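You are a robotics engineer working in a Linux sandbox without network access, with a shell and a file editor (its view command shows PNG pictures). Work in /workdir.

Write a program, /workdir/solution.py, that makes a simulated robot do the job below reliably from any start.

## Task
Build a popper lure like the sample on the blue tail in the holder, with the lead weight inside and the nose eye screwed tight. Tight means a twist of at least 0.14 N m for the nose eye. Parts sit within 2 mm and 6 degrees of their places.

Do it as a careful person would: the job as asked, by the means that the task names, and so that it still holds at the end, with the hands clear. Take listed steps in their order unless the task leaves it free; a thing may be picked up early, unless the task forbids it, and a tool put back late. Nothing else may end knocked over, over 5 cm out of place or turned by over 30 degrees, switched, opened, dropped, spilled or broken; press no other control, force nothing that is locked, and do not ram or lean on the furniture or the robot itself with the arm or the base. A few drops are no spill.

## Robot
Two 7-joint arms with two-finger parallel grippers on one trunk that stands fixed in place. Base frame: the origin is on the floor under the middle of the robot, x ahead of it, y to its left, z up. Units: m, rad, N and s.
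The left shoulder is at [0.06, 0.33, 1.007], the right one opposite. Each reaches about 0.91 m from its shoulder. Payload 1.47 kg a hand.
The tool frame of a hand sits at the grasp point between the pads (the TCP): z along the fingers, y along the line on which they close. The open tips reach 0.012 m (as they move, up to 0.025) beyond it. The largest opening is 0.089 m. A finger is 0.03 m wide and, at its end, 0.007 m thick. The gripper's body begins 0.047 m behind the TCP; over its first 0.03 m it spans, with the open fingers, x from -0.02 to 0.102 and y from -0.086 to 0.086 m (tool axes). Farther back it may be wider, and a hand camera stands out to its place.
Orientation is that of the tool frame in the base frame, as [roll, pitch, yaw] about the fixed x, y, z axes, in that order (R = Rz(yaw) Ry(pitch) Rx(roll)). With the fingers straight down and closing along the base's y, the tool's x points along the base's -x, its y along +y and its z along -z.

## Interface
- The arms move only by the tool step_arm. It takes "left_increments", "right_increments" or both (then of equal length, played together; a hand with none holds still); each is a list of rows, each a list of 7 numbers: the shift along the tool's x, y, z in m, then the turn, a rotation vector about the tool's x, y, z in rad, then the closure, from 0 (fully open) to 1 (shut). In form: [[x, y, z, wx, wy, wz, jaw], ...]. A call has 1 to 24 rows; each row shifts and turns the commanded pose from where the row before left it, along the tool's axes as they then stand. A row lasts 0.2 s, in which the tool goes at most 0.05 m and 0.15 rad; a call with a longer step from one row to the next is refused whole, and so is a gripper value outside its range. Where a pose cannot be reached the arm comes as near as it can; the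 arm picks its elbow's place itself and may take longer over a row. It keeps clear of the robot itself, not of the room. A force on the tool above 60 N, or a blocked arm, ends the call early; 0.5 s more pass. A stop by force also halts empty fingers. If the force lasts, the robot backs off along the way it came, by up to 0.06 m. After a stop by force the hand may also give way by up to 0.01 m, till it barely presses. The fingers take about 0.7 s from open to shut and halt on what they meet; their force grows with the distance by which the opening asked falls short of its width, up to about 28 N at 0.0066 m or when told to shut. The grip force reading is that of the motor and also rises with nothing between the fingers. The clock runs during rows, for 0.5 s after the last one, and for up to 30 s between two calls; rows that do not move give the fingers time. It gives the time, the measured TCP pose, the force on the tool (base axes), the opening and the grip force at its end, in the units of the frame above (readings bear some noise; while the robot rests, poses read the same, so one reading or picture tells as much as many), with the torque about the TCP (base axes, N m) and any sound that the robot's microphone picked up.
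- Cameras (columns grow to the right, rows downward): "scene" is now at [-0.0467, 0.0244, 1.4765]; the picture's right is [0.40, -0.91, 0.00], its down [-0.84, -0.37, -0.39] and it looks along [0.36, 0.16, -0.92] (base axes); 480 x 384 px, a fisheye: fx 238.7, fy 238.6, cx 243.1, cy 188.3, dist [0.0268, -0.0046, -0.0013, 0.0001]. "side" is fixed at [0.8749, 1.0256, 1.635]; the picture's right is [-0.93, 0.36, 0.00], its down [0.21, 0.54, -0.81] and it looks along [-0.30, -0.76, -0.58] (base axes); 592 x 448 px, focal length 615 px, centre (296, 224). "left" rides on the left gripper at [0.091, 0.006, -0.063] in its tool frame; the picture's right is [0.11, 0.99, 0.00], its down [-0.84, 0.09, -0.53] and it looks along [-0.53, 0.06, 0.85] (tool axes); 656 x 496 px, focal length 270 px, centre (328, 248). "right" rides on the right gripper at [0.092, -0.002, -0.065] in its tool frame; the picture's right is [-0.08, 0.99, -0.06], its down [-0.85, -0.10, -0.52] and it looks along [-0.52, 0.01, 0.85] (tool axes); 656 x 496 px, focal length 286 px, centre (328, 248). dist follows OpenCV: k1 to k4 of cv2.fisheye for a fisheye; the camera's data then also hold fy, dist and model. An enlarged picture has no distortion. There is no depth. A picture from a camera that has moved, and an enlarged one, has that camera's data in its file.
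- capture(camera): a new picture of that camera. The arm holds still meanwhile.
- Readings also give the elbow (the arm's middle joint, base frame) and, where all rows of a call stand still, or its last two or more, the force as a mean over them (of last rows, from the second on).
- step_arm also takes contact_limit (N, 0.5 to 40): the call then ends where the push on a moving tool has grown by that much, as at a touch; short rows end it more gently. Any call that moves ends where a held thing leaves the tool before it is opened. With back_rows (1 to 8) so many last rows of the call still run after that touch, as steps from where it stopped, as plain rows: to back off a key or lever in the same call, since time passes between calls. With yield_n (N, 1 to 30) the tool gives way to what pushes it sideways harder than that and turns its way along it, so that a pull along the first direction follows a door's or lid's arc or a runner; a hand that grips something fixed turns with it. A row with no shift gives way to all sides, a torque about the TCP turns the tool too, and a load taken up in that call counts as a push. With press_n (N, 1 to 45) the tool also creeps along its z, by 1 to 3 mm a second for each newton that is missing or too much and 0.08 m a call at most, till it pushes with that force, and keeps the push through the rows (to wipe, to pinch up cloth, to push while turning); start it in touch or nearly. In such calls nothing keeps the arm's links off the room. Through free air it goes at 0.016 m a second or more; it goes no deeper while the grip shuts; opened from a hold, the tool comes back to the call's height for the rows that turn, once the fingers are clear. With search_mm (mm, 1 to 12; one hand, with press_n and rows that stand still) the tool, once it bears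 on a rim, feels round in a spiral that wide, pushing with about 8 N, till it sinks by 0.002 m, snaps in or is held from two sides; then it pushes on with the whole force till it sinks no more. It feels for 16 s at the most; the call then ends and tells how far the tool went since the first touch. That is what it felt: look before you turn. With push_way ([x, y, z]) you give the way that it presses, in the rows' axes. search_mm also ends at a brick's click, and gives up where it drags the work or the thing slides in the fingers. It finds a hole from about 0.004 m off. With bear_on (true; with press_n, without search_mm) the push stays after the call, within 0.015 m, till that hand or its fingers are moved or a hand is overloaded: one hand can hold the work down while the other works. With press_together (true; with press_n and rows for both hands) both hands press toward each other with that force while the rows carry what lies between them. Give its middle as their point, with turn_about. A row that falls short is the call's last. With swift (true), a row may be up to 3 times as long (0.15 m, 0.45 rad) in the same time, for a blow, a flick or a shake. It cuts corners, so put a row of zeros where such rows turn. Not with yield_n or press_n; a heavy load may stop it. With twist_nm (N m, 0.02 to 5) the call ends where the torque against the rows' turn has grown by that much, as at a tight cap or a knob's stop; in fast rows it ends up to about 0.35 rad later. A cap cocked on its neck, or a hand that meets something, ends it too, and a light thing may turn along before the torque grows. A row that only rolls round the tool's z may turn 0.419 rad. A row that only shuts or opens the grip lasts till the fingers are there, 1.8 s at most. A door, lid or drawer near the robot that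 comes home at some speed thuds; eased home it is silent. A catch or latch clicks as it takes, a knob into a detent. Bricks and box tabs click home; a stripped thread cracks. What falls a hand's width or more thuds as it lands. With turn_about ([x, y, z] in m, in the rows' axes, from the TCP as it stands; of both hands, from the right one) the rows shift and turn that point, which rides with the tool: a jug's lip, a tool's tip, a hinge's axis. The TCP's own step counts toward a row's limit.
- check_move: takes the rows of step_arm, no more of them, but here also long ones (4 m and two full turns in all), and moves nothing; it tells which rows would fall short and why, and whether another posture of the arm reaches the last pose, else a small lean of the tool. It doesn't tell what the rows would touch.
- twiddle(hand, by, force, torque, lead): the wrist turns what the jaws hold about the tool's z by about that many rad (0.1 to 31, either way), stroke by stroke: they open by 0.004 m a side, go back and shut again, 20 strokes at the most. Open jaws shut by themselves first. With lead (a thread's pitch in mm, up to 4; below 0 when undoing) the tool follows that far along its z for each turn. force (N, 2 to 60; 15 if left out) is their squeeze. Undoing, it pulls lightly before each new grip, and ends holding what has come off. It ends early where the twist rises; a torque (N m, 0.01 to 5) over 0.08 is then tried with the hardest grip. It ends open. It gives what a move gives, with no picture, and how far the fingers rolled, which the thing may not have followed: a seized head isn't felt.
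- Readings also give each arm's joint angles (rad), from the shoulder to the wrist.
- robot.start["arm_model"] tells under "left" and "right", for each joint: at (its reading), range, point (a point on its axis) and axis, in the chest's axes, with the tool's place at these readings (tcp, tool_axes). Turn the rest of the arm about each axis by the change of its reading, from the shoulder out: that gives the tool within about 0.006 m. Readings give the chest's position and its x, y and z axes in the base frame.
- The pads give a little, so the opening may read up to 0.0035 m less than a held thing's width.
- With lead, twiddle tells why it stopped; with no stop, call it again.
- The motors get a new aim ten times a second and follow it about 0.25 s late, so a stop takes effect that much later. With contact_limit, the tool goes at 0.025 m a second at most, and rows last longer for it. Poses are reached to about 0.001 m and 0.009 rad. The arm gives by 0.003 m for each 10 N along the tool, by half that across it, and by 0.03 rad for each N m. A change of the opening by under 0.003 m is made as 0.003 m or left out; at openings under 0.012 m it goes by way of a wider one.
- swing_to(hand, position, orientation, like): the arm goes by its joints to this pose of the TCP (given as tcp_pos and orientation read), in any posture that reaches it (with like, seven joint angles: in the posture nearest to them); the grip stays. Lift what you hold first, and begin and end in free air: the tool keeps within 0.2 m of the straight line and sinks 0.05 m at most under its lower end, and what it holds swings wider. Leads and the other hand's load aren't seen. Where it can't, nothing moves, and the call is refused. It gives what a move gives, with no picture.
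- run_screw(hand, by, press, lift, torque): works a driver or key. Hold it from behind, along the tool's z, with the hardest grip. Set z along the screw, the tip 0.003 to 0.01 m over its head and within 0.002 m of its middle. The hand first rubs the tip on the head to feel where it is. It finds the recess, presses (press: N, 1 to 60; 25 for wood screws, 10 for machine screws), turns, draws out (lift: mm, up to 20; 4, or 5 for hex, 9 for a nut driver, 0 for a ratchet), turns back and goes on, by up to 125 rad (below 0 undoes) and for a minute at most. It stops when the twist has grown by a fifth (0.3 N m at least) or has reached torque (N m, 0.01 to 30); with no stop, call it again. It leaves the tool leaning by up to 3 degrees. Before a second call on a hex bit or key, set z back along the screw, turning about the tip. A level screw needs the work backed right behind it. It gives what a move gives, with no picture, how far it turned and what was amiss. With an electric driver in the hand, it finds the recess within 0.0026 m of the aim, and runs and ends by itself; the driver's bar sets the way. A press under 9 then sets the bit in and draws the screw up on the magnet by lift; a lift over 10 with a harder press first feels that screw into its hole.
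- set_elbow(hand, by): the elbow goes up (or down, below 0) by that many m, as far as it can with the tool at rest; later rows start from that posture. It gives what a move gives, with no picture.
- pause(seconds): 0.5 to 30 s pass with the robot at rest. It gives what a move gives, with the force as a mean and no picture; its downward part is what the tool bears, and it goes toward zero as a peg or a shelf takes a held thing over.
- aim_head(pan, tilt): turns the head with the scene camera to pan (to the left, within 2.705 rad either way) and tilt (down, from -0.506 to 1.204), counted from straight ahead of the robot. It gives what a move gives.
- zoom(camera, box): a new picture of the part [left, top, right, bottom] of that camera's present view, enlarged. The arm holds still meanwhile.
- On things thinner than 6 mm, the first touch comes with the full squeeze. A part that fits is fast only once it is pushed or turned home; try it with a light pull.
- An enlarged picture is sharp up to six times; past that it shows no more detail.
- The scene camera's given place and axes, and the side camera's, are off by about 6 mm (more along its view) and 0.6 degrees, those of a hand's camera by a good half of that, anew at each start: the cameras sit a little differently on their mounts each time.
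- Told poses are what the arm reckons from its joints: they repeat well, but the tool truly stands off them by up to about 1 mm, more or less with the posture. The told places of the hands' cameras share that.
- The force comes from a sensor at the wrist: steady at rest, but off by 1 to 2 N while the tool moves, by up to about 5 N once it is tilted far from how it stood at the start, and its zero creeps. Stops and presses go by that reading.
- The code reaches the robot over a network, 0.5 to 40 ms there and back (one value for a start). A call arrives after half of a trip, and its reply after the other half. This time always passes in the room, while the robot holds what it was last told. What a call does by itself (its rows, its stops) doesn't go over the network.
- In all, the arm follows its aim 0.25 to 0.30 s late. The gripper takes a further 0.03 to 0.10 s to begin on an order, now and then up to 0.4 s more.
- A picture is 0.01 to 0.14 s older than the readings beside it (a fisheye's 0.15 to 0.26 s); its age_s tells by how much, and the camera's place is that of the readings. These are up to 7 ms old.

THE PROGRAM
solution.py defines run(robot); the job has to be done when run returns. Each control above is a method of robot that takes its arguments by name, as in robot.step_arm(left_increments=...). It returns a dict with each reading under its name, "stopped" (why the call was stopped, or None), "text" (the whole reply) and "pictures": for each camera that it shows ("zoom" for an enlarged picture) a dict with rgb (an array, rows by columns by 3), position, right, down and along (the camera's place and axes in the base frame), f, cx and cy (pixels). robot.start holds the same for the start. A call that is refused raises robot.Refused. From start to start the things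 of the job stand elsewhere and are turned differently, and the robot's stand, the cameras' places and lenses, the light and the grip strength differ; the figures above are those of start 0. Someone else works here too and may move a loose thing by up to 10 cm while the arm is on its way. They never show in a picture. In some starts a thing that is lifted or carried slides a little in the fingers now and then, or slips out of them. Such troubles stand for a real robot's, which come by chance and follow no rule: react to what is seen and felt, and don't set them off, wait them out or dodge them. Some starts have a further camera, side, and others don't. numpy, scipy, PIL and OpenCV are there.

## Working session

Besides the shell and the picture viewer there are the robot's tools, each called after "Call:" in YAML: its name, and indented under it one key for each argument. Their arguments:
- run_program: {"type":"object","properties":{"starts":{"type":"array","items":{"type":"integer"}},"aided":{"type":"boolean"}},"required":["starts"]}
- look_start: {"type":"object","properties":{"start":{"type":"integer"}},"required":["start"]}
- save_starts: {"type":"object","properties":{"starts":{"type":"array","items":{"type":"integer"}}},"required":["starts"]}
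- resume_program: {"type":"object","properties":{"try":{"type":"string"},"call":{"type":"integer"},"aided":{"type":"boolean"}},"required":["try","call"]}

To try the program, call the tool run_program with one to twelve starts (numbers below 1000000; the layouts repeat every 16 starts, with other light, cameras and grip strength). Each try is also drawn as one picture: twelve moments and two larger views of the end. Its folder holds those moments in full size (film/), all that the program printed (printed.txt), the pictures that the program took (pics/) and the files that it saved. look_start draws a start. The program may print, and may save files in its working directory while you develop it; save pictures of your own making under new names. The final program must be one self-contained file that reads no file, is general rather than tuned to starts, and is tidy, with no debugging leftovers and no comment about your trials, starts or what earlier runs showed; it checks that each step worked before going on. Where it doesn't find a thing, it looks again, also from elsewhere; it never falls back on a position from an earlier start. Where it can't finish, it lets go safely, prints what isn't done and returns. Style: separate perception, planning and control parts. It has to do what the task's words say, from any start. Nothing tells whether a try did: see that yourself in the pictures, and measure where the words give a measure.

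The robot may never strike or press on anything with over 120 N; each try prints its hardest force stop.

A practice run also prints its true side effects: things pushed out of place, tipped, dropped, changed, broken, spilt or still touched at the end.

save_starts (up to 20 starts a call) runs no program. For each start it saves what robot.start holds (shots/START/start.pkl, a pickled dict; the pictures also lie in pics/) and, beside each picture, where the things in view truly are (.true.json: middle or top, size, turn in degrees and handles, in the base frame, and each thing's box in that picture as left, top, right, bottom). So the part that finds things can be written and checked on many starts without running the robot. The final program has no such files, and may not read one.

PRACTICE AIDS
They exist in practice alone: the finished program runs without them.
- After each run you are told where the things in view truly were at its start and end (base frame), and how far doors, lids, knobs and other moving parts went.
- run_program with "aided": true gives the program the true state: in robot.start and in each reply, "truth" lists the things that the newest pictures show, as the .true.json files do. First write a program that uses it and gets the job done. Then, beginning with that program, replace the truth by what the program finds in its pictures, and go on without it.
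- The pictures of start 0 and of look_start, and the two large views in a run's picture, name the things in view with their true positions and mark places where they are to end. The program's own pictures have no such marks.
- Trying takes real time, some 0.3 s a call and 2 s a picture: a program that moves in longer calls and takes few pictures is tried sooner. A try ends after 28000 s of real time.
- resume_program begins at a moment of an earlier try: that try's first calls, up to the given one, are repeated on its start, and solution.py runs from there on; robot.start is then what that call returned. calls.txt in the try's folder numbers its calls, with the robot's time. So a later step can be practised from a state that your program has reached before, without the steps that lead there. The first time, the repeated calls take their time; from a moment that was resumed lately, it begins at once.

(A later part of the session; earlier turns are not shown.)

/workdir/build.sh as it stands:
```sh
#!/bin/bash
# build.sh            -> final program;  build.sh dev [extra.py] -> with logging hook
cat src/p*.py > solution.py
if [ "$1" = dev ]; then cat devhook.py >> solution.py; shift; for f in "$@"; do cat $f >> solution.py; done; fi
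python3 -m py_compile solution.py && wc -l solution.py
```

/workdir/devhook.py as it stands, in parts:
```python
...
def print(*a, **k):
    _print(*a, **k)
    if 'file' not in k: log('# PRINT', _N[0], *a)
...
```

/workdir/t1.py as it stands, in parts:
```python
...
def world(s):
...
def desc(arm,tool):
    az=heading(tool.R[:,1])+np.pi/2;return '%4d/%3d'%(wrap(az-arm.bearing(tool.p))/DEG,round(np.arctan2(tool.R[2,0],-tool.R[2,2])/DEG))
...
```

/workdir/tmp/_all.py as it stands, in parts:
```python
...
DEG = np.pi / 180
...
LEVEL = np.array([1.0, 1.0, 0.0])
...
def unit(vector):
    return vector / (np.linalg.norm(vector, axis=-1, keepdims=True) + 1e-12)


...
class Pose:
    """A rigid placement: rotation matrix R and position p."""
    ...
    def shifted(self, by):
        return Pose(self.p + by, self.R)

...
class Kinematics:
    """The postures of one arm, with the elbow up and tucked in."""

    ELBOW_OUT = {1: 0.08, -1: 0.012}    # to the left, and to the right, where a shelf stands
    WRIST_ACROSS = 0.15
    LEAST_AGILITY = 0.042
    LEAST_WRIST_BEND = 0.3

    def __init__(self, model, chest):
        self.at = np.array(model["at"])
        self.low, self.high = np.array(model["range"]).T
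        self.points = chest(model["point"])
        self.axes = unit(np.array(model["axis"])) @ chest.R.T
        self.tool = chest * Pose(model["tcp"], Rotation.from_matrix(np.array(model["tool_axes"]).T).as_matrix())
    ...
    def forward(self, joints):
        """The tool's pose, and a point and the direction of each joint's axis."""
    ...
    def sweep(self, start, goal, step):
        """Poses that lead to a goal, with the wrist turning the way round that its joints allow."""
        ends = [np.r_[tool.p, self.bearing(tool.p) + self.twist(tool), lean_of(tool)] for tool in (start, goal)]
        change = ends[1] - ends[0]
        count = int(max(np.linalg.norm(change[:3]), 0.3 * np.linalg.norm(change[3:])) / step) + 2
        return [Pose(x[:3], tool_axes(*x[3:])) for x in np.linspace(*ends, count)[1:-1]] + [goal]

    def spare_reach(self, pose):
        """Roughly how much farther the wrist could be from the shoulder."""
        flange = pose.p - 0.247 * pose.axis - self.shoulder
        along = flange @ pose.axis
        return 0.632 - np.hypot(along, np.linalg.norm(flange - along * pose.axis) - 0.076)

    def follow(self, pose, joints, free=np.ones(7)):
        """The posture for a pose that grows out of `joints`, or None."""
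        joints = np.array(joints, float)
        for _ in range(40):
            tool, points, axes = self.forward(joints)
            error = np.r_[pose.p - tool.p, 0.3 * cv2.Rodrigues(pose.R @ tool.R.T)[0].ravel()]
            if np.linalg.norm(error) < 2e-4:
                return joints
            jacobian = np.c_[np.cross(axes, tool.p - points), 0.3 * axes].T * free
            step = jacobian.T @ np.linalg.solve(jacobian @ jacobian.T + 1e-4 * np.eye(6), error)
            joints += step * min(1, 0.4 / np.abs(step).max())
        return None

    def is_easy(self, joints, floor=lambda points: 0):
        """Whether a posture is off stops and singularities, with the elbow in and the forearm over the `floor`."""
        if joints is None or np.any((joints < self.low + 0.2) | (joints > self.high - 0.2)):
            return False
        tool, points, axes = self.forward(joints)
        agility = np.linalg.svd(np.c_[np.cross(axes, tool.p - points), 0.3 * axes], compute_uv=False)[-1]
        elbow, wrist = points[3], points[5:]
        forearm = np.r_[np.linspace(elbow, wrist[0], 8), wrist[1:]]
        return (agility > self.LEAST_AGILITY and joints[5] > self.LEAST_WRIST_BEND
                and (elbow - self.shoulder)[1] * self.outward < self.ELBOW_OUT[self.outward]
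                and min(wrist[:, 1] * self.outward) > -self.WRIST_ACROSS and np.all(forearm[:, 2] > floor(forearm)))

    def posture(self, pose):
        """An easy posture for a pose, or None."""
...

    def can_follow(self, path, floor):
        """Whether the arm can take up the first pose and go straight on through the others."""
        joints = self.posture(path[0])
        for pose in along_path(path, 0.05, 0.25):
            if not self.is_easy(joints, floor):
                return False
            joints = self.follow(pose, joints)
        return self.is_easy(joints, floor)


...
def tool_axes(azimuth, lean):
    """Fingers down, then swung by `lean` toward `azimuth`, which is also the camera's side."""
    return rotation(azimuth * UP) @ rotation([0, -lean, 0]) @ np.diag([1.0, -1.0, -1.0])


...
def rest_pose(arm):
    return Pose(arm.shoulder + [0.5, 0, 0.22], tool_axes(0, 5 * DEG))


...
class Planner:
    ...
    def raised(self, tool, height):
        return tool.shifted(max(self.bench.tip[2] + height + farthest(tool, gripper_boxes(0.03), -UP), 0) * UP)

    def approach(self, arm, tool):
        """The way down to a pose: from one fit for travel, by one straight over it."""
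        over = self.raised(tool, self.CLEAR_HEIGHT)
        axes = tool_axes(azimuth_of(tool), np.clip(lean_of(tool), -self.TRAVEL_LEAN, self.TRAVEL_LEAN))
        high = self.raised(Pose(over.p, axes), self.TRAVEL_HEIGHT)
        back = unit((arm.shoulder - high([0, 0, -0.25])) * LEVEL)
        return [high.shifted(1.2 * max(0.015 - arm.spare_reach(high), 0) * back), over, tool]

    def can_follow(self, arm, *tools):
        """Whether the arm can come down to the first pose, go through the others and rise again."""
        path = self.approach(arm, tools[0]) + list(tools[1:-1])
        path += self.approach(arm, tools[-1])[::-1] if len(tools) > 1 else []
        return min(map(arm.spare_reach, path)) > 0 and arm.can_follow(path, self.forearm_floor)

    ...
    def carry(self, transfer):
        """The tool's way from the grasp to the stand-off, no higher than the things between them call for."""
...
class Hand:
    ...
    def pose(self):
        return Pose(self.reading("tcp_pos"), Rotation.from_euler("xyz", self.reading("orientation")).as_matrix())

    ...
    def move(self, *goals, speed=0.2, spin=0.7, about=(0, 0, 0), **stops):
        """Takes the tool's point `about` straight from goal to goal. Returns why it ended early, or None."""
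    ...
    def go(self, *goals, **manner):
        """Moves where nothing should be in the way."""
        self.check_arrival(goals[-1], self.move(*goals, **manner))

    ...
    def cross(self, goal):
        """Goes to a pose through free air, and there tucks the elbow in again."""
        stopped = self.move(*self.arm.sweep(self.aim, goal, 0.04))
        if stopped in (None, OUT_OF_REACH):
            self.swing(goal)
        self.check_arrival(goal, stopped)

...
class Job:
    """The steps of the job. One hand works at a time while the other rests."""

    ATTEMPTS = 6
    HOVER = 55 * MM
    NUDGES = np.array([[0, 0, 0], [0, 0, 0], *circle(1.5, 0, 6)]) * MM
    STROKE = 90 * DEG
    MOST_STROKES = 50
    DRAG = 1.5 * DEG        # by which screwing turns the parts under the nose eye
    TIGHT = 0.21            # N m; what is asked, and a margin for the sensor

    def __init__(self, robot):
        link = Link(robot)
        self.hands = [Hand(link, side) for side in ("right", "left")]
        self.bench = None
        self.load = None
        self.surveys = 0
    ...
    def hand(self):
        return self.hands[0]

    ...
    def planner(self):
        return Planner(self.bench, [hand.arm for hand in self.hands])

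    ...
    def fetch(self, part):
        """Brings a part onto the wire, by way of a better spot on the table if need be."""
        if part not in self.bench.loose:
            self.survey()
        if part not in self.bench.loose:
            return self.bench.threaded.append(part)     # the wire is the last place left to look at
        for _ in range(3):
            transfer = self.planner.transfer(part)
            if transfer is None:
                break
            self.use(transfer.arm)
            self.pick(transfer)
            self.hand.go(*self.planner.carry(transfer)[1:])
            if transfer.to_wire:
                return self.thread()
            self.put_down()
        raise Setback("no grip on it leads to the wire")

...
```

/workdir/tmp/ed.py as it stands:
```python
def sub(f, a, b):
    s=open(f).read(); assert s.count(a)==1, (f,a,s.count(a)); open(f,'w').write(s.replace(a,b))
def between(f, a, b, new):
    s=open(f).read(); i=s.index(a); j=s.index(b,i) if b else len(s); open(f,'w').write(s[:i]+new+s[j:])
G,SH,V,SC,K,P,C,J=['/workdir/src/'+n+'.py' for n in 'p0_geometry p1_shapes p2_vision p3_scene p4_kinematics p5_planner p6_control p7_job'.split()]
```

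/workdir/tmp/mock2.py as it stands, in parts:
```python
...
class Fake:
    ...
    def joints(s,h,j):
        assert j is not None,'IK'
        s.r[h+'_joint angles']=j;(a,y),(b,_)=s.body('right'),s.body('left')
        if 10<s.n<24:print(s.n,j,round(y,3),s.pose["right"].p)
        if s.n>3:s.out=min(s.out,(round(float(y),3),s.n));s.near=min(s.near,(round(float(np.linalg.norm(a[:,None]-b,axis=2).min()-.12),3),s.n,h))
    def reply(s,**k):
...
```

```bash
cd /workdir && cat > tmp/e2.py <<'E'
from ed import *
sub(K,"    ELBOW_OUT = {1: 0.08, -1: 0.012}    # to the left, and to the right, where a shelf stands\n","    ELBOW_ROOM = {1: 0.12, -1: 0.012}   # behind and beside the left shoulder, and the right one, which is by a shelf\n")
sub(K,"(elbow - self.shoulder)[1] * self.outward < self.ELBOW_OUT[self.outward]\n","max((elbow - self.shoulder) * [-1, self.outward, 0]) < self.ELBOW_ROOM[self.outward]\n")
E
PYTHONPATH=tmp python3 tmp/e2.py; OMP_NUM_THREADS=1 timeout 550 python3 mock.py | grep -v "is built";  OMP_NUM_THREADS=1 timeout 300 python3 t1.py
```

```text
0 393 calls 622 s; cpu 7 (-0.44, 40) (0.028, 15, 'right') [1.5, 1.5]
1 357 calls 586 s; cpu 5 (-0.44, 41) (0.085, 14, 'right') [0.0, 1.5]
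2 391 calls 642 s; cpu 6 (-0.44, 132) (0.073, 163, 'left') [1.5, -178.5]
3 372 calls 601 s; cpu 5 (-0.44, 39) (0.083, 13, 'right') [0.0, 1.5]
4 355 calls 599 s; cpu 5 (-0.494, 176) (0.094, 223, 'left') [1.5, 0.0]
5 365 calls 603 s; cpu 6 (-0.44, 39) (0.087, 13, 'right') [1.5, 0.0]
22 392 calls 633 s; cpu 6 (-0.44, 40) (0.097, 13, 'right') [1.5, 1.5]
7 347 calls 572 s; cpu 5 (-0.44, 41) (0.08, 13, 'right') [1.5, -180.0]
8 389 calls 646 s; cpu 6 (-0.44, 39) (0.06, 14, 'right') [1.5, -178.5]
57 380 calls 626 s; cpu 6 (-0.44, 41) (0.044, 20, 'right') [1.5, 1.5]
26 378 calls 620 s; cpu 8 (-0.446, 92) (0.033, 63, 'left') [1.5, 1.5]
11 383 calls 632 s; cpu 6 (-0.44, 40) (0.041, 228, 'right') [1.5, -178.5]
12 392 calls 663 s; cpu 5 (-0.44, 39) (0.009, 241, 'right') [1.5, -178.5]
13 375 calls 631 s; cpu 8 (-0.44, 40) (0.091, 222, 'right') [1.5, 1.5]
14 393 calls 636 s; cpu 6 (-0.44, 40) (0.099, 13, 'right') [1.5, -178.5]
31 385 calls 643 s; cpu 5 (-0.44, 40) (0.051, 15, 'right') [1.5, -178.5]
 0 cal8 tab4 | L 36/38> 34/38 r56 1s | L  3/25>  4/25 r22 1s | L -6/10>  4/10 r43 0s | L -3/25>  4/25 r38 1s | RELAYL -35/50> -82/50 r 6 | L -65/0> -42/100 r61 3s side 21/72 str L 45/36
 1 cal7 tab4 | L -33/38> -34/38 r 6 1s | L -27/25> -4/25 r47 1s | L -34/38> -19/38 r15 0s | L -11/25> -4/25 r34 1s | R -35/0> -45/100 r69 1s side -35/72 str R 45/36
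 2 cal8 tab4 | L 34/38> 31/38 r30 1s | R 28/25>  5/25 r13 1s | L 14/25>  1/25 r18 1s | R -22/25>  5/25 r37 1s | L -90/0> -29/100 r34 1s side 34/72 str L 45/36
 3 cal8 tab4 | L -33/38> -34/38 r33 1s | L 29/25> -4/25 r17 1s | L -14/10> -4/10 r 4 0s | L 23/25> 10/25 r90 1s | R -76/0> -33/100 r72 1s side -40/72 str R 45/36
 4 cal7 tab3 | L 33/38> 32/38 r50 1s | R 90/38> -28/38 r 9 0s | R  4/0>  1/0 r10 0s | R 49/25>  1/25 r56 1s | L 126/0> 33/100 r83 1s side 41/72 str L 45/36
 5 cal8 tab4 | L 29/38> 31/38 r21 1s | L -37/25>  1/25 r23 1s | L -25/0>  0/0 r14 0s | L 35/25>  1/25 r50 1s | RELAYL 18/25> 58/25 r15 | L 57/0> 32/100 r54 1s side 29/72 str L 45/36
 6 cal8 tab4 | L 28/38> 29/38 r14 1s | L -27/25>  0/25 r28 1s | L -35/10>  0/10 r41 0s | L -19/25>  0/25 r51 1s | RELAYL -32/38> -48/38 r20 | L 131/0> 30/100 r102 1s side 30/72 str L 45/36
 7 cal7 tab4 | L 46/38> 39/38 r20 1s | L -4/25> -5/25 r28 1s | L 40/10> -5/10 r29 0s | L -20/25> -5/25 r57 1s | L 144/0> 40/100 r32 1s side 28/72 str L 45/36
 8 cal8 tab4 | L -34/38> -36/38 r77 1s | L 74/38> 23/38 r10 1s | L -3/10> -6/10 r33 0s | L -21/25> -6/25 r14 1s | RELAYL 53/38> 53/38 r14 | L-126/0> -37/100 r94 2s side 26/72 str L 45/36
 9 cal7 tab4 | L -33/38> -24/38 r 3 1s | L -21/25>  5/25 r43 1s | L 57/50> 35/50 r 9 0s | L -21/25>  5/25 r39 1s | L 19/0> 82/100 r82 1s side 43/72 str L 45/36
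10 cal8 tab3 | R 33/38> 23/38 r50 1s | R -4/25> -7/25 r57 2s | R 31/25> -7/25 r28 1s | R 23/38>  7/38 r26 1s | RELAYR 44/50> 57/50 r 4 | L 117/0> 31/100 r117 2s side 39/72 str L 45/42
11 cal7 tab4 | L -39/38> -24/38 r24 1s | L  5/25>  5/25 r14 1s | L -17/25>  5/25 r54 1s | L  5/25>  5/25 r56 1s | RELAYR -59/50> -50/50 r19 | R -49/0> -49/100 r38 2s side -34/72 str R 45/36
12 cal8 tab4 | R 45/38> 31/38 r11 1s | L -56/25> -1/25 r19 1s | L -3/10> -1/10 r60 0s | L 17/25> -1/25 r24 1s | RELAYR 86/25> 11/25 r 5 | L-108/0> -32/100 r54 2s side 31/72 str L 45/36
13 cal8 tab4 | R 41/50> 32/50 r10 1s | R -1/25>  2/25 r20 1s | L -39/25> -5/25 r15 1s | L  4/25> -5/25 r44 1s | RELAYR 68/25> -10/25 r30 | L-132/0> -36/100 r35 2s side 28/72 str L 45/36
14 cal8 tab4 | RELAYL-152/-25>-129/-25 r 3 | L -39/38> -37/38 r32 2s | L 35/25> -7/25 r38 1s | L -33/10> -7/10 r13 0s | L -29/25> -7/25 r21 1s | L -28/0> -54/100 r61 1s side 30/72 str L 45/36
15 cal8 tab4 | L -28/38> -34/38 r43 1s | L -75/50> -34/50 r12 0s | R 49/50> 31/50 r12 0s | L -4/25> -4/25 r29 1s | RELAYL -96/38> -99/38 r 5 | L 79/0> 26/100 r49 1s side 24/72 str L 45/36
```

```bash
cd /workdir && sed 's/^        if s.n>3:s.out/        if 173<s.n<180:print(s.n,j,round(y,3),s.pose["right"].p,desc(s.K["right"],s.pose["right"]))\n&/' mock.py > tmp/mock2.py; OMP_NUM_THREADS=1 timeout 550 python3 tmp/mock2.py 4 | awk 'NR%2==0' | head -40
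```

```text
174 [ 0.87  0.1   0.09  2.17 -1.5   1.18  2.22] -0.327 [ 0.51 -0.03  1.01]  -53/ 72
175 [ 0.85  0.01  0.08  2.11 -1.31  1.1   1.99] -0.352 [ 0.51 -0.03  1.05]  -53/ 65
175 [ 0.81 -0.01  0.04  2.02 -0.99  1.02  1.7 ] -0.366 [ 0.51 -0.03  1.06]  -53/ 50
175 [ 0.78  0.01  0.01  1.89 -0.64  1.05  1.4 ] -0.369 [ 0.51 -0.03  1.07]  -53/ 35
176 [ 0.74 -0.13 -0.05  2.06 -0.55  0.84  1.07] -0.408 [ 0.51 -0.05  1.07]  -36/ 33
176 [ 0.74 -0.22 -0.16  2.18 -0.39  0.7   0.65] -0.437 [ 0.51 -0.08  1.07]  -19/ 32
176 [ 0.8  -0.28 -0.31  2.23 -0.19  0.67  0.19] -0.461 [ 0.51 -0.1   1.07]   -2/ 30
176 [ 0.89 -0.32 -0.47  2.22 -0.02  0.73 -0.25] -0.48 [ 0.51 -0.13  1.07]   14/ 28
176 [ 0.97 -0.32 -0.62  2.17  0.09  0.85 -0.64] -0.492 [ 0.51 -0.15  1.07]   32/ 27
176 [ 1.04 -0.29 -0.77  2.08  0.17  1.01 -1.  ] -0.494 [ 0.51 -0.18  1.07]   49/ 25
177 [ 0.91 -0.28 -0.66  2.08  0.2   1.02 -1.02] -0.487 [ 0.51 -0.18  1.07]   49/ 25
177 [ 0.66 -0.25 -0.44  2.07  0.28  1.04 -1.08] -0.471 [ 0.51 -0.18  1.07]   49/ 25
177 [ 0.41 -0.23 -0.22  2.07  0.35  1.06 -1.13] -0.455 [ 0.51 -0.18  1.07]   49/ 25
177 [ 0.17 -0.2   0.    2.06  0.42  1.08 -1.19] -0.44 [ 0.51 -0.18  1.07]   49/ 25
178 [ 0.18 -0.17  0.    2.19  0.47  0.92 -1.26] -0.437 [ 0.51 -0.18  1.01]   49/ 25
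178 [ 0.19 -0.09  0.01  2.31  0.54  0.75 -1.36] -0.432 [ 0.51 -0.18  0.94]   49/ 25
The lure is built and its nose eye is tight.
```

```bash
cd /workdir && cat > tmp/a4.py <<'E'
from t1 import *
rng=np.random.default_rng(0)
b,P=world(4);R=P.arms[1]
H=[]
while len(H)<60:
    t=Pose([rng.uniform(.48,.72),rng.uniform(-.25,.2),.83],tool_axes(rng.uniform(-3,3),rng.choice([-25,0,10,25,38,50])*DEG))
    if P.can_follow(R,t):H.append(P.approach(R,t)[0])
def bulge(j):
    _,p,ax=R.forward(j);return p[3,1]-.11*abs(ax[3,1])
def push(t,r):
    w=(t([0,0,-.25])-R.shoulder)*LEVEL;return t.shifted(max(r-np.linalg.norm(w),0)*unit(w))
print(sorted(round(float(np.linalg.norm((t([0,0,-.25])-R.shoulder)*LEVEL)),2) for t in H))
pairs=[rng.choice(60,2,replace=False) for _ in range(300)]
for r,leg in ((0,99),(.4,99),(.43,99),(0,6),(.4,6),(.4,8)):
    o=[];bad=0
    for a,c in pairs:
        j=R.posture(H[a]);m=0
        for k,t in enumerate([push(t,r) for t in R.sweep(H[a],H[c],.04)[:-1]]+[H[c]]):
            j2=R.follow(t,j)
            if j2 is None:bad+=1;break
            j=j2;m=min(m,bulge(j))
            if k%leg==leg-1:
                j2=R.posture(t);j=j if j2 is None else j2
        o.append(m)
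    print(r,leg,bad,np.sort(o)[[0,1,2,5,10,30]]*1e3)
E
OMP_NUM_THREADS=1 timeout 550 python3 tmp/a4.py
```

```text
[0.41, 0.42, 0.42, 0.44, 0.45, 0.45, 0.47, 0.47, 0.48, 0.49, 0.5, 0.5, 0.51, 0.51, 0.53, 0.53, 0.53, 0.53, 0.54, 0.55, 0.55, 0.55, 0.56, 0.56, 0.56, 0.57, 0.57, 0.57, 0.58, 0.58, 0.58, 0.58, 0.59, 0.59, 0.59, 0.59, 0.59, 0.6, 0.6, 0.61, 0.61, 0.61, 0.61, 0.61, 0.61, 0.61, 0.61, 0.61, 0.61, 0.61, 0.62, 0.62, 0.62, 0.62, 0.62, 0.63, 0.63, 0.63, 0.64, 0.64]
0 99 34 [-510.24 -480.93 -478.12 -443.77 -439.26 -434.2 ]
0.4 99 34 [-493.1  -475.23 -470.21 -443.73 -439.26 -434.2 ]
0.43 99 34 [-462.35 -452.85 -450.2  -441.66 -438.63 -434.18]
0 6 34 [-509.29 -478.12 -466.57 -443.77 -439.23 -434.59]
0.4 6 34 [-470.21 -466.21 -462.09 -443.73 -439.23 -434.59]
0.4 8 34 [-470.21 -457.75 -454.28 -443.73 -439.13 -434.54]
```

```bash
cd /workdir && cat > tmp/e2.py <<'E'
from ed import *
between(K,"    def spare_reach","    def follow",'''    def to_wrist(self, pose):
        return pose.p - self.HAND_LENGTH * pose.axis - self.shoulder

    def spare_reach(self, pose):
        """Roughly how much farther the wrist could be from the shoulder."""
        x, y, along = self.to_wrist(pose) @ pose.R
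        return self.MOST_REACH - np.hypot(along, np.hypot(x, y) - self.WRIST_OFFSET)

    def eased(self, pose):
        """The pose, shifted level till the wrist is neither too near the shoulder nor too far from it."""
        out = self.to_wrist(pose) * LEVEL
        near, far = self.EASY_REACH - np.linalg.norm(out), 1.2 * (0.015 - self.spare_reach(pose))
        return pose.shifted((max(near, 0) - max(far, 0)) * unit(out))

''')
sub(K,"    WRIST_ACROSS = 0.15\n","    HAND_LENGTH, WRIST_OFFSET = 0.247, 0.076\n    EASY_REACH, MOST_REACH = 0.43, 0.632\n    WRIST_ACROSS = 0.15\n")
between(P,"        high = self.raised(Pose(over.p","    def can_follow",'''        return [arm.eased(self.raised(Pose(over.p, axes), self.TRAVEL_HEIGHT)), over, tool]

''')
sub(P,"    return Pose(arm.shoulder + [0.5, 0, 0.22], tool_axes(0, 5 * DEG))","    return Pose(arm.shoulder + [0.5, max(0.1 * arm.outward, 0), 0.22], tool_axes(0, 5 * DEG))")
sub(C,"self.move(*self.arm.sweep(self.aim, goal, 0.04))","self.move(*map(self.arm.eased, self.arm.sweep(self.aim, goal, 0.04)[:-1]), goal)")
sub('tmp/a4.py',"push(t,r) for","R.eased(t) for")
sub('tmp/a4.py',"((0,99),(.4,99),(.43,99),(0,6),(.4,6),(.4,8))","((0,99),)")
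sub('tmp/a4.py',"bad+=1;","bad+=1;print(desc(R,H[a]),desc(R,H[c]),desc(R,t),j);")
E
PYTHONPATH=tmp python3 tmp/e2.py; OMP_NUM_THREADS=1 timeout 550 python3 tmp/a4.py | tail; OMP_NUM_THREADS=1 timeout 400 python3 mock.py | grep -v "is built"
```

```text
[0.43, 0.43, 0.43, 0.44, 0.45, 0.45, 0.47, 0.47, 0.48, 0.49, 0.5, 0.5, 0.51, 0.51, 0.53, 0.53, 0.53, 0.53, 0.54, 0.55, 0.55, 0.55, 0.56, 0.56, 0.56, 0.57, 0.57, 0.57, 0.58, 0.58, 0.58, 0.58, 0.59, 0.59, 0.59, 0.59, 0.59, 0.6, 0.6, 0.61, 0.61, 0.61, 0.61, 0.61, 0.61, 0.61, 0.61, 0.61, 0.61, 0.61, 0.62, 0.62, 0.62, 0.62, 0.62, 0.63, 0.63, 0.63, 0.64, 0.64]
0 99 0 [-463.77 -454.27 -449.25 -441.66 -438.63 -433.77]
0 397 calls 628 s; cpu 7 (-0.44, 40) (0.123, 15, 'right') [1.5, 1.5]
1 359 calls 590 s; cpu 5 (-0.44, 41) (0.149, 59, 'left') [0.0, 1.5]
2 394 calls 647 s; cpu 6 (-0.44, 39) (0.073, 165, 'left') [1.5, -178.5]
3 372 calls 597 s; cpu 5 (-0.44, 39) (0.171, 161, 'left') [0.0, 1.5]
4 357 calls 602 s; cpu 5 (-0.464, 177) (0.094, 225, 'left') [1.5, 0.0]
5 368 calls 609 s; cpu 6 (-0.44, 39) (0.14, 210, 'left') [1.5, 0.0]
22 393 calls 631 s; cpu 5 (-0.44, 39) (0.144, 109, 'left') [1.5, 1.5]
7 349 calls 573 s; cpu 5 (-0.44, 41) (0.139, 112, 'left') [1.5, -180.0]
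8 391 calls 647 s; cpu 6 (-0.44, 39) (0.061, 229, 'left') [1.5, -178.5]
57 382 calls 626 s; cpu 6 (-0.44, 41) (0.103, 244, 'left') [1.5, 1.5]
26 380 calls 622 s; cpu 7 (-0.446, 93) (0.033, 64, 'left') [1.5, 1.5]
11 385 calls 637 s; cpu 6 (-0.44, 40) (0.131, 230, 'right') [1.5, -178.5]
12 395 calls 663 s; cpu 5 (-0.44, 39) (0.092, 243, 'right') [1.5, -178.5]
13 380 calls 641 s; cpu 8 (-0.44, 40) (0.126, 63, 'left') [1.5, 1.5]
14 394 calls 635 s; cpu 6 (-0.44, 39) (0.104, 145, 'left') [1.5, -178.5]
31 389 calls 647 s; cpu 5 (-0.44, 40) (0.148, 15, 'right') [1.5, -178.5]
```

```bash
cd /workdir && cat > tmp/e2.py <<'E'
from ed import *
sub(J,"self.hand.go(*self.planner.carry(transfer)[1:])","self.hand.go(*self.planner.carry(transfer)[1:], speed=0.08, spin=0.5)")
sub(J,"DRAG = 1.5 * DEG ","DRAG = 1.0 * DEG ")
E
PYTHONPATH=tmp python3 tmp/e2.py; ./build.sh dev
```

```text
1605 solution.py
```

Call:
run_program:
  starts: [144,145,146,147,148,149,150,151,152,157]

```text
start 144: the program ran to its end; ended at 702 s after 434 calls; force stops 0; side effects: none; picture: runs/023_start144/film.png
truly, at the start (base frame, m): lead weight middle [0.562, 0.246, 0.812], turned -33.0 degrees; white lure body middle [0.62, 0.04, 0.825], turned 171.0 degrees; silver hook collar middle [0.639, 0.351, 0.806], turned 175.0 degrees; red lure head middle [0.732, 0.314, 0.826], turned -65.0 degrees; nose eye middle [0.633, 0.176, 0.807], turned 55.0 degrees; blue lure tail middle [0.684, 0.125, 0.89], turned -89.0 degrees
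truly, at the end (base frame, m): lead weight middle [0.684, 0.125, 0.874], turned -50.0 degrees; white lure body middle [0.683, 0.125, 0.898], turned -177.0 degrees; silver hook collar middle [0.684, 0.121, 0.924], turned -92.0 degrees; red lure head middle [0.684, 0.126, 0.952], turned -92.0 degrees; nose eye middle [0.684, 0.125, 0.983], turned -9.0 degrees
truly, parts that move: tackle drawer slides from 0 (shut) to 320 (open) mm: 45.3 at the start, 45.3 to 45.3 on the way, 45.3 at the end; degreaser bottle trigger turns from 0 (shut) to 20 (open) degrees: -0 at the start, -0 to -0 on the way, -0 at the end; tool drawer slides from 0 (shut) to 320 (open) mm: 0 at the start, 0 to 0 on the way, 0 at the end
Setback with the lead weight: the fingers did not get hold of it.
The lure is built and its nose eye is tight.

start 145: the program ran to its end; ended at 660 s after 494 calls; force stops 0; side effects: none; picture: runs/023_start145/film.png
truly, at the start (base frame, m): lead weight middle [0.703, 0.148, 0.803], turned -109.0 degrees; white lure body middle [0.637, 0.184, 0.816], turned -162.0 degrees; silver hook collar middle [0.621, 0.088, 0.797], turned -102.0 degrees; red lure head middle [0.59, -0.01, 0.817], turned -119.0 degrees; nose eye middle [0.571, -0.084, 0.798], turned 79.0 degrees; blue lure tail middle [0.697, 0.042, 0.881], turned -89.0 degrees
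truly, at the end (base frame, m): lead weight middle [0.696, 0.042, 0.865], turned -107.0 degrees; white lure body middle [0.696, 0.042, 0.889], turned 151.0 degrees; silver hook collar middle [0.696, 0.038, 0.915], turned -93.0 degrees; red lure head middle [0.697, 0.042, 0.943], turned -92.0 degrees; nose eye middle [0.697, 0.042, 0.975], turned 33.0 degrees
truly, parts that move: tackle drawer slides from 0 (shut) to 320 (open) mm: 0 at the start, 0 to 0 on the way, 0 at the end
The lure is built and its nose eye is tight.

start 146: the program ran to its end; ended at 939 s after 589 calls; force stops 0; side effects: none; picture: runs/023_start146/film.png
truly, at the start (base frame, m): lead weight middle [0.713, 0.147, 0.811], turned 79.0 degrees; white lure body middle [0.581, -0.16, 0.824], turned 137.0 degrees; silver hook collar middle [0.672, 0.086, 0.805], turned -172.0 degrees; red lure head middle [0.655, -0.154, 0.825], turned -21.0 degrees; nose eye middle [0.575, 0.045, 0.806], turned -31.0 degrees
truly, at the end (base frame, m): lead weight middle [0.686, -0.021, 0.873], turned 130.0 degrees; white lure body middle [0.686, -0.021, 0.897], turned 122.0 degrees; silver hook collar middle [0.686, -0.025, 0.923], turned -95.0 degrees; red lure head middle [0.686, -0.021, 0.951], turned -95.0 degrees; nose eye middle [0.686, -0.021, 0.983], turned 53.0 degrees
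truly, parts that move: tackle drawer slides from 0 (shut) to 320 (open) mm: 0 at the start, 0 to 0 on the way, 0 at the end
Setback with the lead weight: the left hand did not get to its place (stopped in row 24 (left hand): the held thing left the tool; the commanded pose is now the measured one).
Setback with the hook collar: the left hand did not get to its place (stopped in row 8 (left hand): the held thing left the tool; the commanded pose is now the measured one).
Setback with the nose eye: the left hand did not get to its place (stopped in row 16 (left hand): the held thing left the tool; the commanded pose is now the measured one).
Setback with the nose eye: the right hand did not get to its place (stopped in row 7 (right hand): the held thing left the tool; the commanded pose is now the measured one).
Setback with the nose eye: the right hand did not get to its place (stopped in row 10 (right hand): the held thing left the tool; the commanded pose is now the measured one).
The lure is built and its nose eye is tight.

start 147: the program ran to its end; ended at 602 s after 363 calls; force stops 0; side effects: none; picture: runs/023_start147/film.png
truly, at the start (base frame, m): lead weight middle [0.511, 0.235, 0.811], turned 0.0 degrees; white lure body middle [0.537, 0.082, 0.824], turned -58.0 degrees; silver hook collar middle [0.612, 0.156, 0.805], turned 178.0 degrees; red lure head middle [0.593, 0.268, 0.825], turned -13.0 degrees; nose eye middle [0.544, -0.077, 0.806], turned 40.0 degrees; blue lure tail middle [0.639, 0.073, 0.889], turned -88.0 degrees
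truly, at the end (base frame, m): lead weight middle [0.639, 0.073, 0.873], turned -15.0 degrees; white lure body middle [0.639, 0.073, 0.897], turned -88.0 degrees; silver hook collar middle [0.639, 0.068, 0.923], turned -90.0 degrees; red lure head middle [0.639, 0.073, 0.951], turned -89.0 degrees; nose eye middle [0.639, 0.073, 0.983], turned 49.0 degrees
truly, parts that move: tackle drawer slides from 0 (shut) to 320 (open) mm: 39.8 at the start, 39.8 to 39.8 on the way, 39.8 at the end; tool drawer slides from 0 (shut) to 320 (open) mm: 0 at the start, 0 to 0 on the way, 0 at the end
The lure is built and its nose eye is tight.

start 148: the program ran to its end; ended at 669 s after 425 calls; force stops 0; side effects: none; picture: runs/023_start148/film.png
truly, at the start (base frame, m): lead weight middle [0.526, 0.161, 0.806], turned 103.0 degrees; white lure body middle [0.637, -0.129, 0.819], turned 49.0 degrees; silver hook collar middle [0.574, 0.039, 0.8], turned 10.0 degrees; red lure head middle [0.514, -0.177, 0.82], turned -52.0 degrees; nose eye middle [0.584, 0.092, 0.801], turned -167.0 degrees; blue lure tail middle [0.62, -0.065, 0.884], turned -93.0 degrees
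truly, at the end (base frame, m): lead weight middle [0.62, -0.064, 0.868], turned 99.0 degrees; white lure body middle [0.62, -0.064, 0.892], turned -75.0 degrees; silver hook collar middle [0.619, -0.069, 0.918], turned -100.0 degrees; red lure head middle [0.62, -0.065, 0.946], turned 79.0 degrees; nose eye middle [0.62, -0.064, 0.978], turned 22.0 degrees
truly, parts that move: tackle drawer slides from 0 (shut) to 320 (open) mm: 28.4 at the start, 28.4 to 28.4 on the way, 28.4 at the end; tool drawer slides from 0 (shut) to 320 (open) mm: 50.1 at the start, 50.1 to 50.1 on the way, 50.1 at the end
Setback with the lead weight: it is no longer where it was.
The lure is built and its nose eye is tight.

start 149: the program ran to its end; ended at 691 s after 433 calls; force stops 0; side effects: none; picture: runs/023_start149/film.png
truly, at the start (base frame, m): lead weight middle [0.514, 0.032, 0.801], turned -34.0 degrees; white lure body middle [0.506, 0.135, 0.814], turned -46.0 degrees; silver hook collar middle [0.623, 0.262, 0.795], turned 102.0 degrees; red lure head middle [0.553, 0.215, 0.815], turned -38.0 degrees; nose eye middle [0.642, -0.049, 0.796], turned 76.0 degrees; blue lure tail middle [0.619, 0.081, 0.879], turned -83.0 degrees
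truly, at the end (base frame, m): lead weight middle [0.619, 0.081, 0.863], turned -17.0 degrees; white lure body middle [0.619, 0.081, 0.887], turned 64.0 degrees; silver hook collar middle [0.62, 0.077, 0.913], turned -84.0 degrees; red lure head middle [0.62, 0.081, 0.941], turned -83.0 degrees; nose eye middle [0.619, 0.081, 0.972], turned 14.0 degrees
truly, parts that move: tackle drawer slides from 0 (shut) to 320 (open) mm: 0 at the start, 0 to 0 on the way, 0 at the end; tool drawer slides from 0 (shut) to 320 (open) mm: 0 at the start, 0 to 0 on the way, 0 at the end
Setback with the lead weight: the fingers did not get hold of it.
The lure is built and its nose eye is tight.

start 150: the program ran to its end; ended at 2779 s after 2254 calls; force stops 0; side effects: none; picture: runs/023_start150/film.png
truly, at the start (base frame, m): lead weight middle [0.519, 0.081, 0.809], turned 120.0 degrees; white lure body middle [0.529, -0.015, 0.822], turned 11.0 degrees; silver hook collar middle [0.528, 0.207, 0.803], turned 84.0 degrees; red lure head middle [0.66, 0.254, 0.823], turned 3.0 degrees; nose eye middle [0.545, 0.045, 0.804], turned -153.0 degrees; blue lure tail middle [0.629, 0.061, 0.887], turned -86.0 degrees
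truly, at the end (base frame, m): lead weight middle [0.63, 0.061, 0.871], turned 153.0 degrees; white lure body middle [0.629, 0.061, 0.895], turned -4.0 degrees; silver hook collar middle [0.63, 0.056, 0.921], turned -95.0 degrees; red lure head middle [0.63, 0.06, 0.949], turned -95.0 degrees; nose eye middle [0.63, 0.06, 0.981], turned 59.0 degrees
truly, parts that move: tackle drawer slides from 0 (shut) to 320 (open) mm: 0 at the start, 0 to 0 on the way, 0 at the end; tool drawer slides from 0 (shut) to 320 (open) mm: 35 at the start, 35 to 35 on the way, 35 at the end
Setback with the nose eye: it does not come tight.
Setback with the nose eye: it does not come tight.
Setback with the nose eye: it does not come tight.
The lure is built and its nose eye is tight.

start 151: the program ran to its end; ended at 760 s after 506 calls; force stops 0; side effects: none; picture: runs/023_start151/film.png
truly, at the start (base frame, m): lead weight middle [0.58, 0.038, 0.802], turned -28.0 degrees; white lure body middle [0.637, -0.052, 0.814], turned -128.0 degrees; silver hook collar middle [0.572, 0.171, 0.796], turned -111.0 degrees; red lure head middle [0.636, 0.207, 0.816], turned 88.0 degrees; nose eye middle [0.535, 0.04, 0.797], turned -156.0 degrees; blue lure tail middle [0.652, 0.072, 0.88], turned -89.0 degrees
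truly, at the end (base frame, m): lead weight middle [0.652, 0.072, 0.864], turned -24.0 degrees; white lure body middle [0.652, 0.072, 0.887], turned -132.0 degrees; silver hook collar middle [0.653, 0.067, 0.914], turned -90.0 degrees; red lure head middle [0.653, 0.072, 0.942], turned 90.0 degrees; nose eye middle [0.652, 0.072, 0.973], turned 75.0 degrees
truly, parts that move: tackle drawer slides from 0 (shut) to 320 (open) mm: 0 at the start, 0 to 0 on the way, 0 at the end; degreaser bottle trigger turns from 0 (shut) to 20 (open) degrees: -0 at the start, -0 to -0 on the way, -0 at the end
The lure is built and its nose eye is tight.

start 152: the program ran to its end; ended at 774 s after 480 calls; force stops 0; side effects: none; picture: runs/023_start152/film.png
truly, at the start (base frame, m): lead weight middle [0.608, 0.325, 0.816], turned 130.0 degrees; white lure body middle [0.664, 0.014, 0.829], turned -178.0 degrees; silver hook collar middle [0.578, 0.202, 0.81], turned 178.0 degrees; red lure head middle [0.564, 0.019, 0.83], turned 22.0 degrees; nose eye middle [0.695, -0.049, 0.811], turned -68.0 degrees; blue lure tail middle [0.654, 0.093, 0.894], turned -88.0 degrees
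truly, at the end (base frame, m): lead weight middle [0.654, 0.093, 0.878], turned 100.0 degrees; white lure body middle [0.653, 0.093, 0.902], turned 132.0 degrees; silver hook collar middle [0.653, 0.089, 0.928], turned -92.0 degrees; red lure head middle [0.653, 0.093, 0.956], turned -92.0 degrees; nose eye middle [0.654, 0.094, 0.988], turned -7.0 degrees
truly, parts that move: tackle drawer slides from 0 (shut) to 320 (open) mm: 0 at the start, 0 to 0 on the way, 0 at the end; tool drawer slides from 0 (shut) to 320 (open) mm: 0 at the start, 0 to 0 on the way, 0 at the end
The lure is built and its nose eye is tight.

start 157: the program ran to its end; ended at 741 s after 455 calls; force stops 0; side effects: none; picture: runs/023_start157/film.png
truly, at the start (base frame, m): lead weight middle [0.687, -0.042, 0.814], turned -144.0 degrees; white lure body middle [0.626, -0.001, 0.827], turned 104.0 degrees; silver hook collar middle [0.717, 0.19, 0.808], turned -22.0 degrees; red lure head middle [0.649, 0.121, 0.828], turned -30.0 degrees; nose eye middle [0.689, -0.116, 0.809], turned -3.0 degrees
truly, at the end (base frame, m): lead weight middle [0.733, 0.021, 0.876], turned -153.0 degrees; white lure body middle [0.733, 0.021, 0.9], turned 77.0 degrees; silver hook collar middle [0.732, 0.016, 0.926], turned -101.0 degrees; red lure head middle [0.733, 0.021, 0.954], turned -99.0 degrees; nose eye middle [0.733, 0.02, 0.985], turned -56.0 degrees
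truly, parts that move: tackle drawer slides from 0 (shut) to 320 (open) mm: 30.7 at the start, 30.7 to 30.7 on the way, 30.7 at the end
Setback with the lead weight: the fingers did not get hold of it.
Setback with the nose eye: the right hand did not get to its place (stopped in row 18 (right hand): the held thing left the tool; the commanded pose is now the measured one).
The lure is built and its nose eye is tight.
```

```bash
cd /workdir && for s in 144 145 146 147 148 149 150 151 152 157; do f=runs/023_start$s/log.txt; echo "== $s yaw" $(grep holder_yaw $f | awk '{printf "%.1f ", $5*57.3}') grip $(grep -o " g [0-9.]*" $f | sort -k2 -n | tail -1); grep find_threaded $f | grep -v "weight\|body" | sed 's/.*v[0-9]* \([a-z]* [a-z]*\) P.*=> .\([0-9.]*\), P(\[.* \([0-9.]*\) *\] yaw\([-0-9.]*\).*/\1 \2 z\3 \4;/' | tr '\n' ' '; echo; grep STROKE $f | head -60 | sed 's/.*=> .\([-0-9.]*\), \(.\).*/\1\2/; s/F//; s/^0//' | tr '\n' ' '; echo; done
```

```text
== 144 yaw 91.2 -89.2 grip g 28.5
hook collar 0.676 z919.7 165.7; hook collar 0.713 z919.7 -103.4; hook collar 0.720 z919.8 -88.3; red head 0.722 z927.7 100.9; red head 0.738 z927.8 91.9; nose eye 0.682 z970.5 30.6; nose eye 0.654 z966.2 -9.0; 
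.011 -0.010 .011 .021 .010 .000 .011 .021 .010 .021 .011 .001 .031 .031 .022 .001 -0.001 .031 .010 .011 .021 .021 -0.000 .100 .272 
== 145 yaw 91.2 91.2 grip g 28.4
hook collar 0.702 z911.8 -88.6; red head 0.713 z919.6 77.3; red head 0.719 z919.6 91.9; nose eye 0.690 z962.2 75.5; nose eye 0.702 z957.9 32.7; 
.022 .000T .042 -0.001T -0.043 -0.031T .011 .021T .009 .011T .010 -0.020 .031 .010T -0.020 .011T .001 -0.031T .032 .021T .011 .042 .011T .125 .292 
== 146 yaw -87.9 -88.4 grip g 28.7
hook collar 0.605 z918.8 -177.8; hook collar 0.738 z919.9 -93.4; hook collar 0.740 z -87.7; red head 0.730 z927.4 158.2; red head 0.715 z927.4 95.1; red head 0.712 z927.4 93.1; nose eye 0.682 z969.9 91.6; nose eye 0.674 z966.1 52.8; 
.000 .001 .000 .010 .011 .010 -0.010 -0.010 .032 .010 .021 .001 .030 .021 .000 .031 .011 .000 .042 .022 .011 .009 -0.032 .011 -0.017T .139 .242 
== 147 yaw -86.6 -86.8 grip g 28.7
hook collar 0.728 z919.2 -172.9; hook collar 0.719 z919.4 -86.0; red head 0.720 z927.1 152.7; red head 0.740 z927.4 96.1; nose eye 0.705 z969.9 93.1; nose eye 0.664 z965.7 49.0; 
.011 .010 -0.022 .010 .010 .010 .021 .010 .011 -0.032 .010 .021 .022 .042 .011 -0.001 -0.009 .011 .021 .021 -0.010 .012 .000 .000 .141 .251 
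== 148 yaw 86.2 86.1 grip g 28.5
hook collar 0.638 z -4.3; hook collar 0.589 z913.8 -93.3; red head 0.697 z921.8 11.8; red head 0.685 z 85.9; nose eye 0.712 z964.3 -93.8; nose eye 0.652 z 21.6; 
.000 .011 .031 .020 .021 .031 .011 .010 .021 .000 .031 .020 .011 .011 .031 .021 .020 .022 .031 .021 .021 .022 .019 .041 .050T .271 
== 149 yaw -83.9 -83.3 grip g 28.6
hook collar 0.687 z907.6 112.1; hook collar 0.664 z907.6 -157.6; hook collar 0.636 z907.8 -82.6; red head 0.715 z914.9 116.4; red head 0.694 z914.9 97.9; nose eye 0.678 z957.7 -82.5; nose eye 0.604 z953.7 14.3; 
.000 .001 .010 .001 .031 .000 .011 .000 .021 -0.000 .011 .001 .011 .020 .000 .009 .011 .010 .000 .021 .031 .010 .010 .060 .000T -0.000 .291T 
== 150 yaw -85.7 -85.8 grip g 28.8
hook collar 0.735 z917.5 108.6; hook collar 0.675 z917.5 -161.6; hook collar 0.624 z917.5 -86.0; red head 0.684 z925.3 140.9; red head 0.670 z925.3 97.1; nose eye 0.664 z967.9 -85.8; nose eye 0.681 z963.6 -68.7; nose eye 0.682 z963.8 -68.5; nose eye 0.702 z963.8 82.5; nose eye 0.682 z963.9 59.0; 
.010 .009 .041 .010 .000 -0.001 -0.000 .031 .020 .009 .000 .019 .042 .052 .010 .010 .021 -0.021 .010 .011 .011 .009 .001 .060 .014T .011 -0.010T -0.000 -0.030T .028 -0.010T -0.000 .042T .050 .041T .073 -0.001 .020T .052 .022T .062 .011T .073 .022 .022T .050 -0.021T .022 .013T .053 .031T .010 -0.008T .002 -0.010T .052 .033T -0.002 -0.019T .040 
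== 151 yaw 91.1 91.5 grip g 29.1
hook collar 0.621 z910.7 -163.5; hook collar 0.678 z910.7 -87.0; red head 0.713 z917.9 47.1; red head 0.713 z917.8 92.7; nose eye 0.690 z960.4 -73.0; nose eye 0.705 z956.5 74.5; 
.001 .020 .021 .000 .010 .010 .030 .042 .021 .010 .011 .010 .000 .031 .051 .001 .011 .020 .020 .041 .010 .010 .010 .070 .050T .019 .052T .049 .020T .051 .011T .050 .001T .110 .018 .023T .241 
== 152 yaw -88.8 -88.0 grip g 28.6
hook collar 0.633 z924.5 162.7; hook collar 0.586 z924.5 -108.4; hook collar 0.694 z924.4 -84.1; hook collar 0.712 z924.3 -87.4; red head 0.728 z 179.4; red head 0.725 z931.9 102.0; red head 0.708 z931.9 92.9; nose eye 0.632 z974.6 31.6; nose eye 0.650 z970.8 -7.1; 
.010 .010 -0.000 .009 .021 .011 .011 .010 .010 .010 .011 .021 .011 .020 .010 .010 .001T .000 -0.000 -0.010T .030 .010 .018 .011 .040 .030 -0.010T .131 .242 
== 157 yaw 84.2 83.5 grip g 28.4
hook collar 0.548 z922.1 13.9; hook collar 0.698 z922.2 -80.6; hook collar 0.620 z922.3 -96.8; red head 0.708 z929.8 156.4; red head 0.713 z929.8 85.8; nose eye 0.670 z972.4 39.2; nose eye 0.693 z968.4 -56.2; 
.011 .010 .012 .001 .011 -0.031 .012 .000 .031 -0.032 -0.000 .010 -0.012 .023 -0.031 .043 .021 .030 .000 -0.033 .032 -0.010 .008 .001 .021T .341 
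```

```bash
cd /workdir && f=runs/023_start150/log.txt; a=$(grep -n STROKE $f | sed -n 23p | cut -d: -f1); b=$(grep -n STROKE $f | sed -n 27p | cut -d: -f1); sed -n "${a},${b}p" $f | grep -v "^   J" | sed 's/step_ l//; s/  */ /g' | cut -c1-190
```

```text
# 365 STROKE => [0.001, False] 0.0s
366 t623.2 14 rows [ 0.1 4.8 0.3 922.3 0. -1269.5] -> p [ 626.6 59.4 1006.2] F [0.7, 0.0, -0.3] T [0.0, 0.09, 0.02] w33.6 g 0.1 
367 t624.6 2 rows [0. 0. 0. 0. 0. 0.] -> p [ 626.5 59.3 1006.2] F [0.8, 0.1, -0.2] T [-0.05, 0.11, 0.0] w4.5 g 26.1 
368 t628.6 16 rows [ 0.2 -4.8 0.2 -922.3 0. 1269.5] {'twist_nm': 0.15} -> p [ 628.3 63.7 1005.9] F [1.1, -0.3, 0.0] T [0.04, 0.19, -0.04] w4.5 g 26.6 
369 t629.9 2 rows [0. 0. 0. 0. 0. 0.] -> p [ 628.3 63.7 1005.9] F [1.1, -0.3, 0.0] T [0.03, 0.17, -0.1] w33.9 g 0.0 
# 369 STROKE => [0.060, False] 0.0s
370 t633.3 14 rows [ 0.2 4.8 0.3 923.5 0. -1271.1] -> p [ 626.3 59.5 1005.7] F [1.1, 0.1, 0.0] T [-0.02, 0.17, 0.03] w33.9 g 0.1 
371 t634.5 2 rows [0. 0. 0. 0. 0. 0.] -> p [ 626.3 59.5 1005.7] F [1.0, 0.1, 0.2] T [-0.02, 0.16, 0.03] w22.4 g 28.0 
372 t637.6 16 rows [ 0.2 -4.9 0.1 -923.5 -0.1 1271.1] {'twist_nm': 0.15} -> p [ 626. 60.8 1005.9] F [0.7, -1.0, -0.3] T [-0.05, 0.19, 0.0] w22.4 g 27.7 stopped in row 7 (left hand): the torq
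373 t639.0 2 rows [0. 0. 0. 0. 0. 0.] -> p [ 626.4 61.7 1005.6] F [1.2, -0.2, -0.4] T [0.01, 0.13, -0.01] w33.6 g 0.0 
# 373 STROKE => [0.014, True] 0.0s
374 t640.2 3 rows [-0.3 -0.8 0.4 -3.2 -1.7 -3.2] -> p [ 626.3 62.2 1005.1] F [1.0, 0.1, -0.1] T [-0.02, 0.13, -0.02] w33.6 g 0.0 
375 t641.4 2 rows [0. 0. 0. 0. 0. 0.] -> p [ 626.3 62.1 1005.1] F [1.0, 0.1, -0.2] T [-0.02, 0.11, -0.02] w22.4 g 28.0 
376 t642.2 1 rows [ 0. -0.2 0. -37.3 0. 51.2] -> p [ 626.4 62.5 1005.1] F [0.8, 0.1, -0.1] T [-0.06, 0.1, 0.14] w22.4 g 28.2 
377 t643.0 1 rows [ 0. -0.2 0. -37.2 0. 51.3] -> p [ 626.1 62.8 1005.3] F [0.7, 0.1, -0.2] T [-0.01, 0.13, 0.13] w22.4 g 28.0 
378 t644.6 1 rows [ 0. -0.2 0. -37.3 0. 51.2] -> p [ 626.1 62.8 1005.3] F [1.4, 0.5, 0.9] T [0.05, 0.14, 0.1] w22.4 g 28.0 
379 t645.5 1 rows [ 0. -0.2 0. -37.2 0. 51.3] -> p [ 626.4 62.6 1005.3] F [1.1, -0.3, -0.1] T [-0.07, 0.17, 0.13] w22.4 g 28.1 
380 t646.3 1 rows [ 0. -0.1 0. -37.2 0. 51.3] -> p [ 626.9 62.6 1005. ] F [1.5, 0.0, -0.2] T [0.02, 0.09, 0.15] w22.4 g 27.7 
381 t647.1 1 rows [ 0. -0.2 0. -37.3 0. 51.2] -> p [ 627.1 63.1 1004.9] F [1.2, -0.2, 1.9] T [0.02, 0.22, 0.15] w22.4 g 27.9 
382 t647.9 1 rows [ 0. -0.2 0. -37.2 0. 51.3] -> p [ 626.8 63.2 1004.9] F [1.2, 0.1, 1.1] T [-0.02, 0.13, 0.15] w22.4 g 27.9 
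383 t648.6 1 rows [ 0.1 -0.2 0.1 -37.3 0. 51.2] -> p [ 627. 63.7 1004.9] F [1.0, -0.1, 0.5] T [-0.04, 0.15, 0.11] w22.4 g 27.6 
384 t649.4 1 rows [ 0. -0.2 0. -37.2 0. 51.3] -> p [ 626.8 63.1 1004.8] F [1.0, 0.4, -0.4] T [-0.04, 0.08, 0.05] w22.4 g 27.6 
385 t650.2 1 rows [ 0. -0.2 0. -37.2 0. 51.2] -> p [ 627. 63. 1004.8] F [1.4, -0.2, -0.1] T [-0.04, 0.14, 0.0] w22.4 g 27.9 
386 t651.0 1 rows [ 0. -0.2 0. -37.3 0. 51.3] -> p [ 627.7 63.4 1004.9] F [1.5, -0.2, -0.3] T [-0.01, 0.14, -0.05] w22.1 g 27.8 
387 t651.8 1 rows [ 0. -0.2 0. -37.2 0. 51.2] -> p [ 628. 63.5 1004.9] F [1.4, 0.4, -0.2] T [0.0, 0.1, -0.21] w20.5 g 27.6 
388 t652.6 1 rows [ 0. -0.2 0. -37.3 0. 51.3] -> p [ 628.3 62.5 1005.4] F [2.1, -2.0, 0.3] T [-0.08, 0.13, -0.09] w4.5 g 25.8 
389 t653.4 1 rows [ 0. -0.2 0. -37.2 0. 51.3] -> p [ 628. 63.2 1005.3] F [2.1, -2.3, 0.0] T [-0.05, 0.03, -0.06] w4.5 g 26.1 
390 t654.2 1 rows [ 0. -0.2 0. -37.2 0. 51.2] -> p [ 627.9 63.5 1005.3] F [2.0, -2.7, 2.1] T [-0.01, 0.11, -0.08] w4.5 g 25.9 
391 t655.4 2 rows [0. 0. 0. 0. 0. 0.] -> p [ 628.5 64.1 1004.7] F [1.0, 0.0, -0.2] T [-0.02, 0.15, -0.09] w33.9 g 0.0 
# 391 STROKE => [0.011, False] 0.0s
392 t658.7 14 rows [ 0.2 4.8 0.2 921.7 0. -1268.6] -> p [ 626.2 60.3 1005.1] F [0.5, 0.0, -0.2] T [0.0, 0.07, 0.02] w33.9 g 0.0 
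393 t659.9 2 rows [0. 0. 0. 0. 0. 0.] -> p [ 626.2 60.2 1004.7] F [0.7, 0.2, 0.1] T [-0.03, 0.09, 0.0] w22.4 g 27.0 
394 t662.1 16 rows [ 0.2 -4.8 0.1 -921.7 0. 1268.6] {'twist_nm': 0.15} -> p [ 625.4 60.3 1005. ] F [1.0, 0.2, -0.6] T [-0.03, 0.18, -0.03] w22.4 g 28.5 stopped in row 6 (left hand): the torq
395 t663.3 2 rows [0. 0. 0. 0. 0. 0.] -> p [ 625.8 61.2 1004.6] F [1.0, 0.0, -0.6] T [-0.01, 0.1, -0.02] w34.9 g 0.1 
# 395 STROKE => [-0.010, True] 0.0s
```

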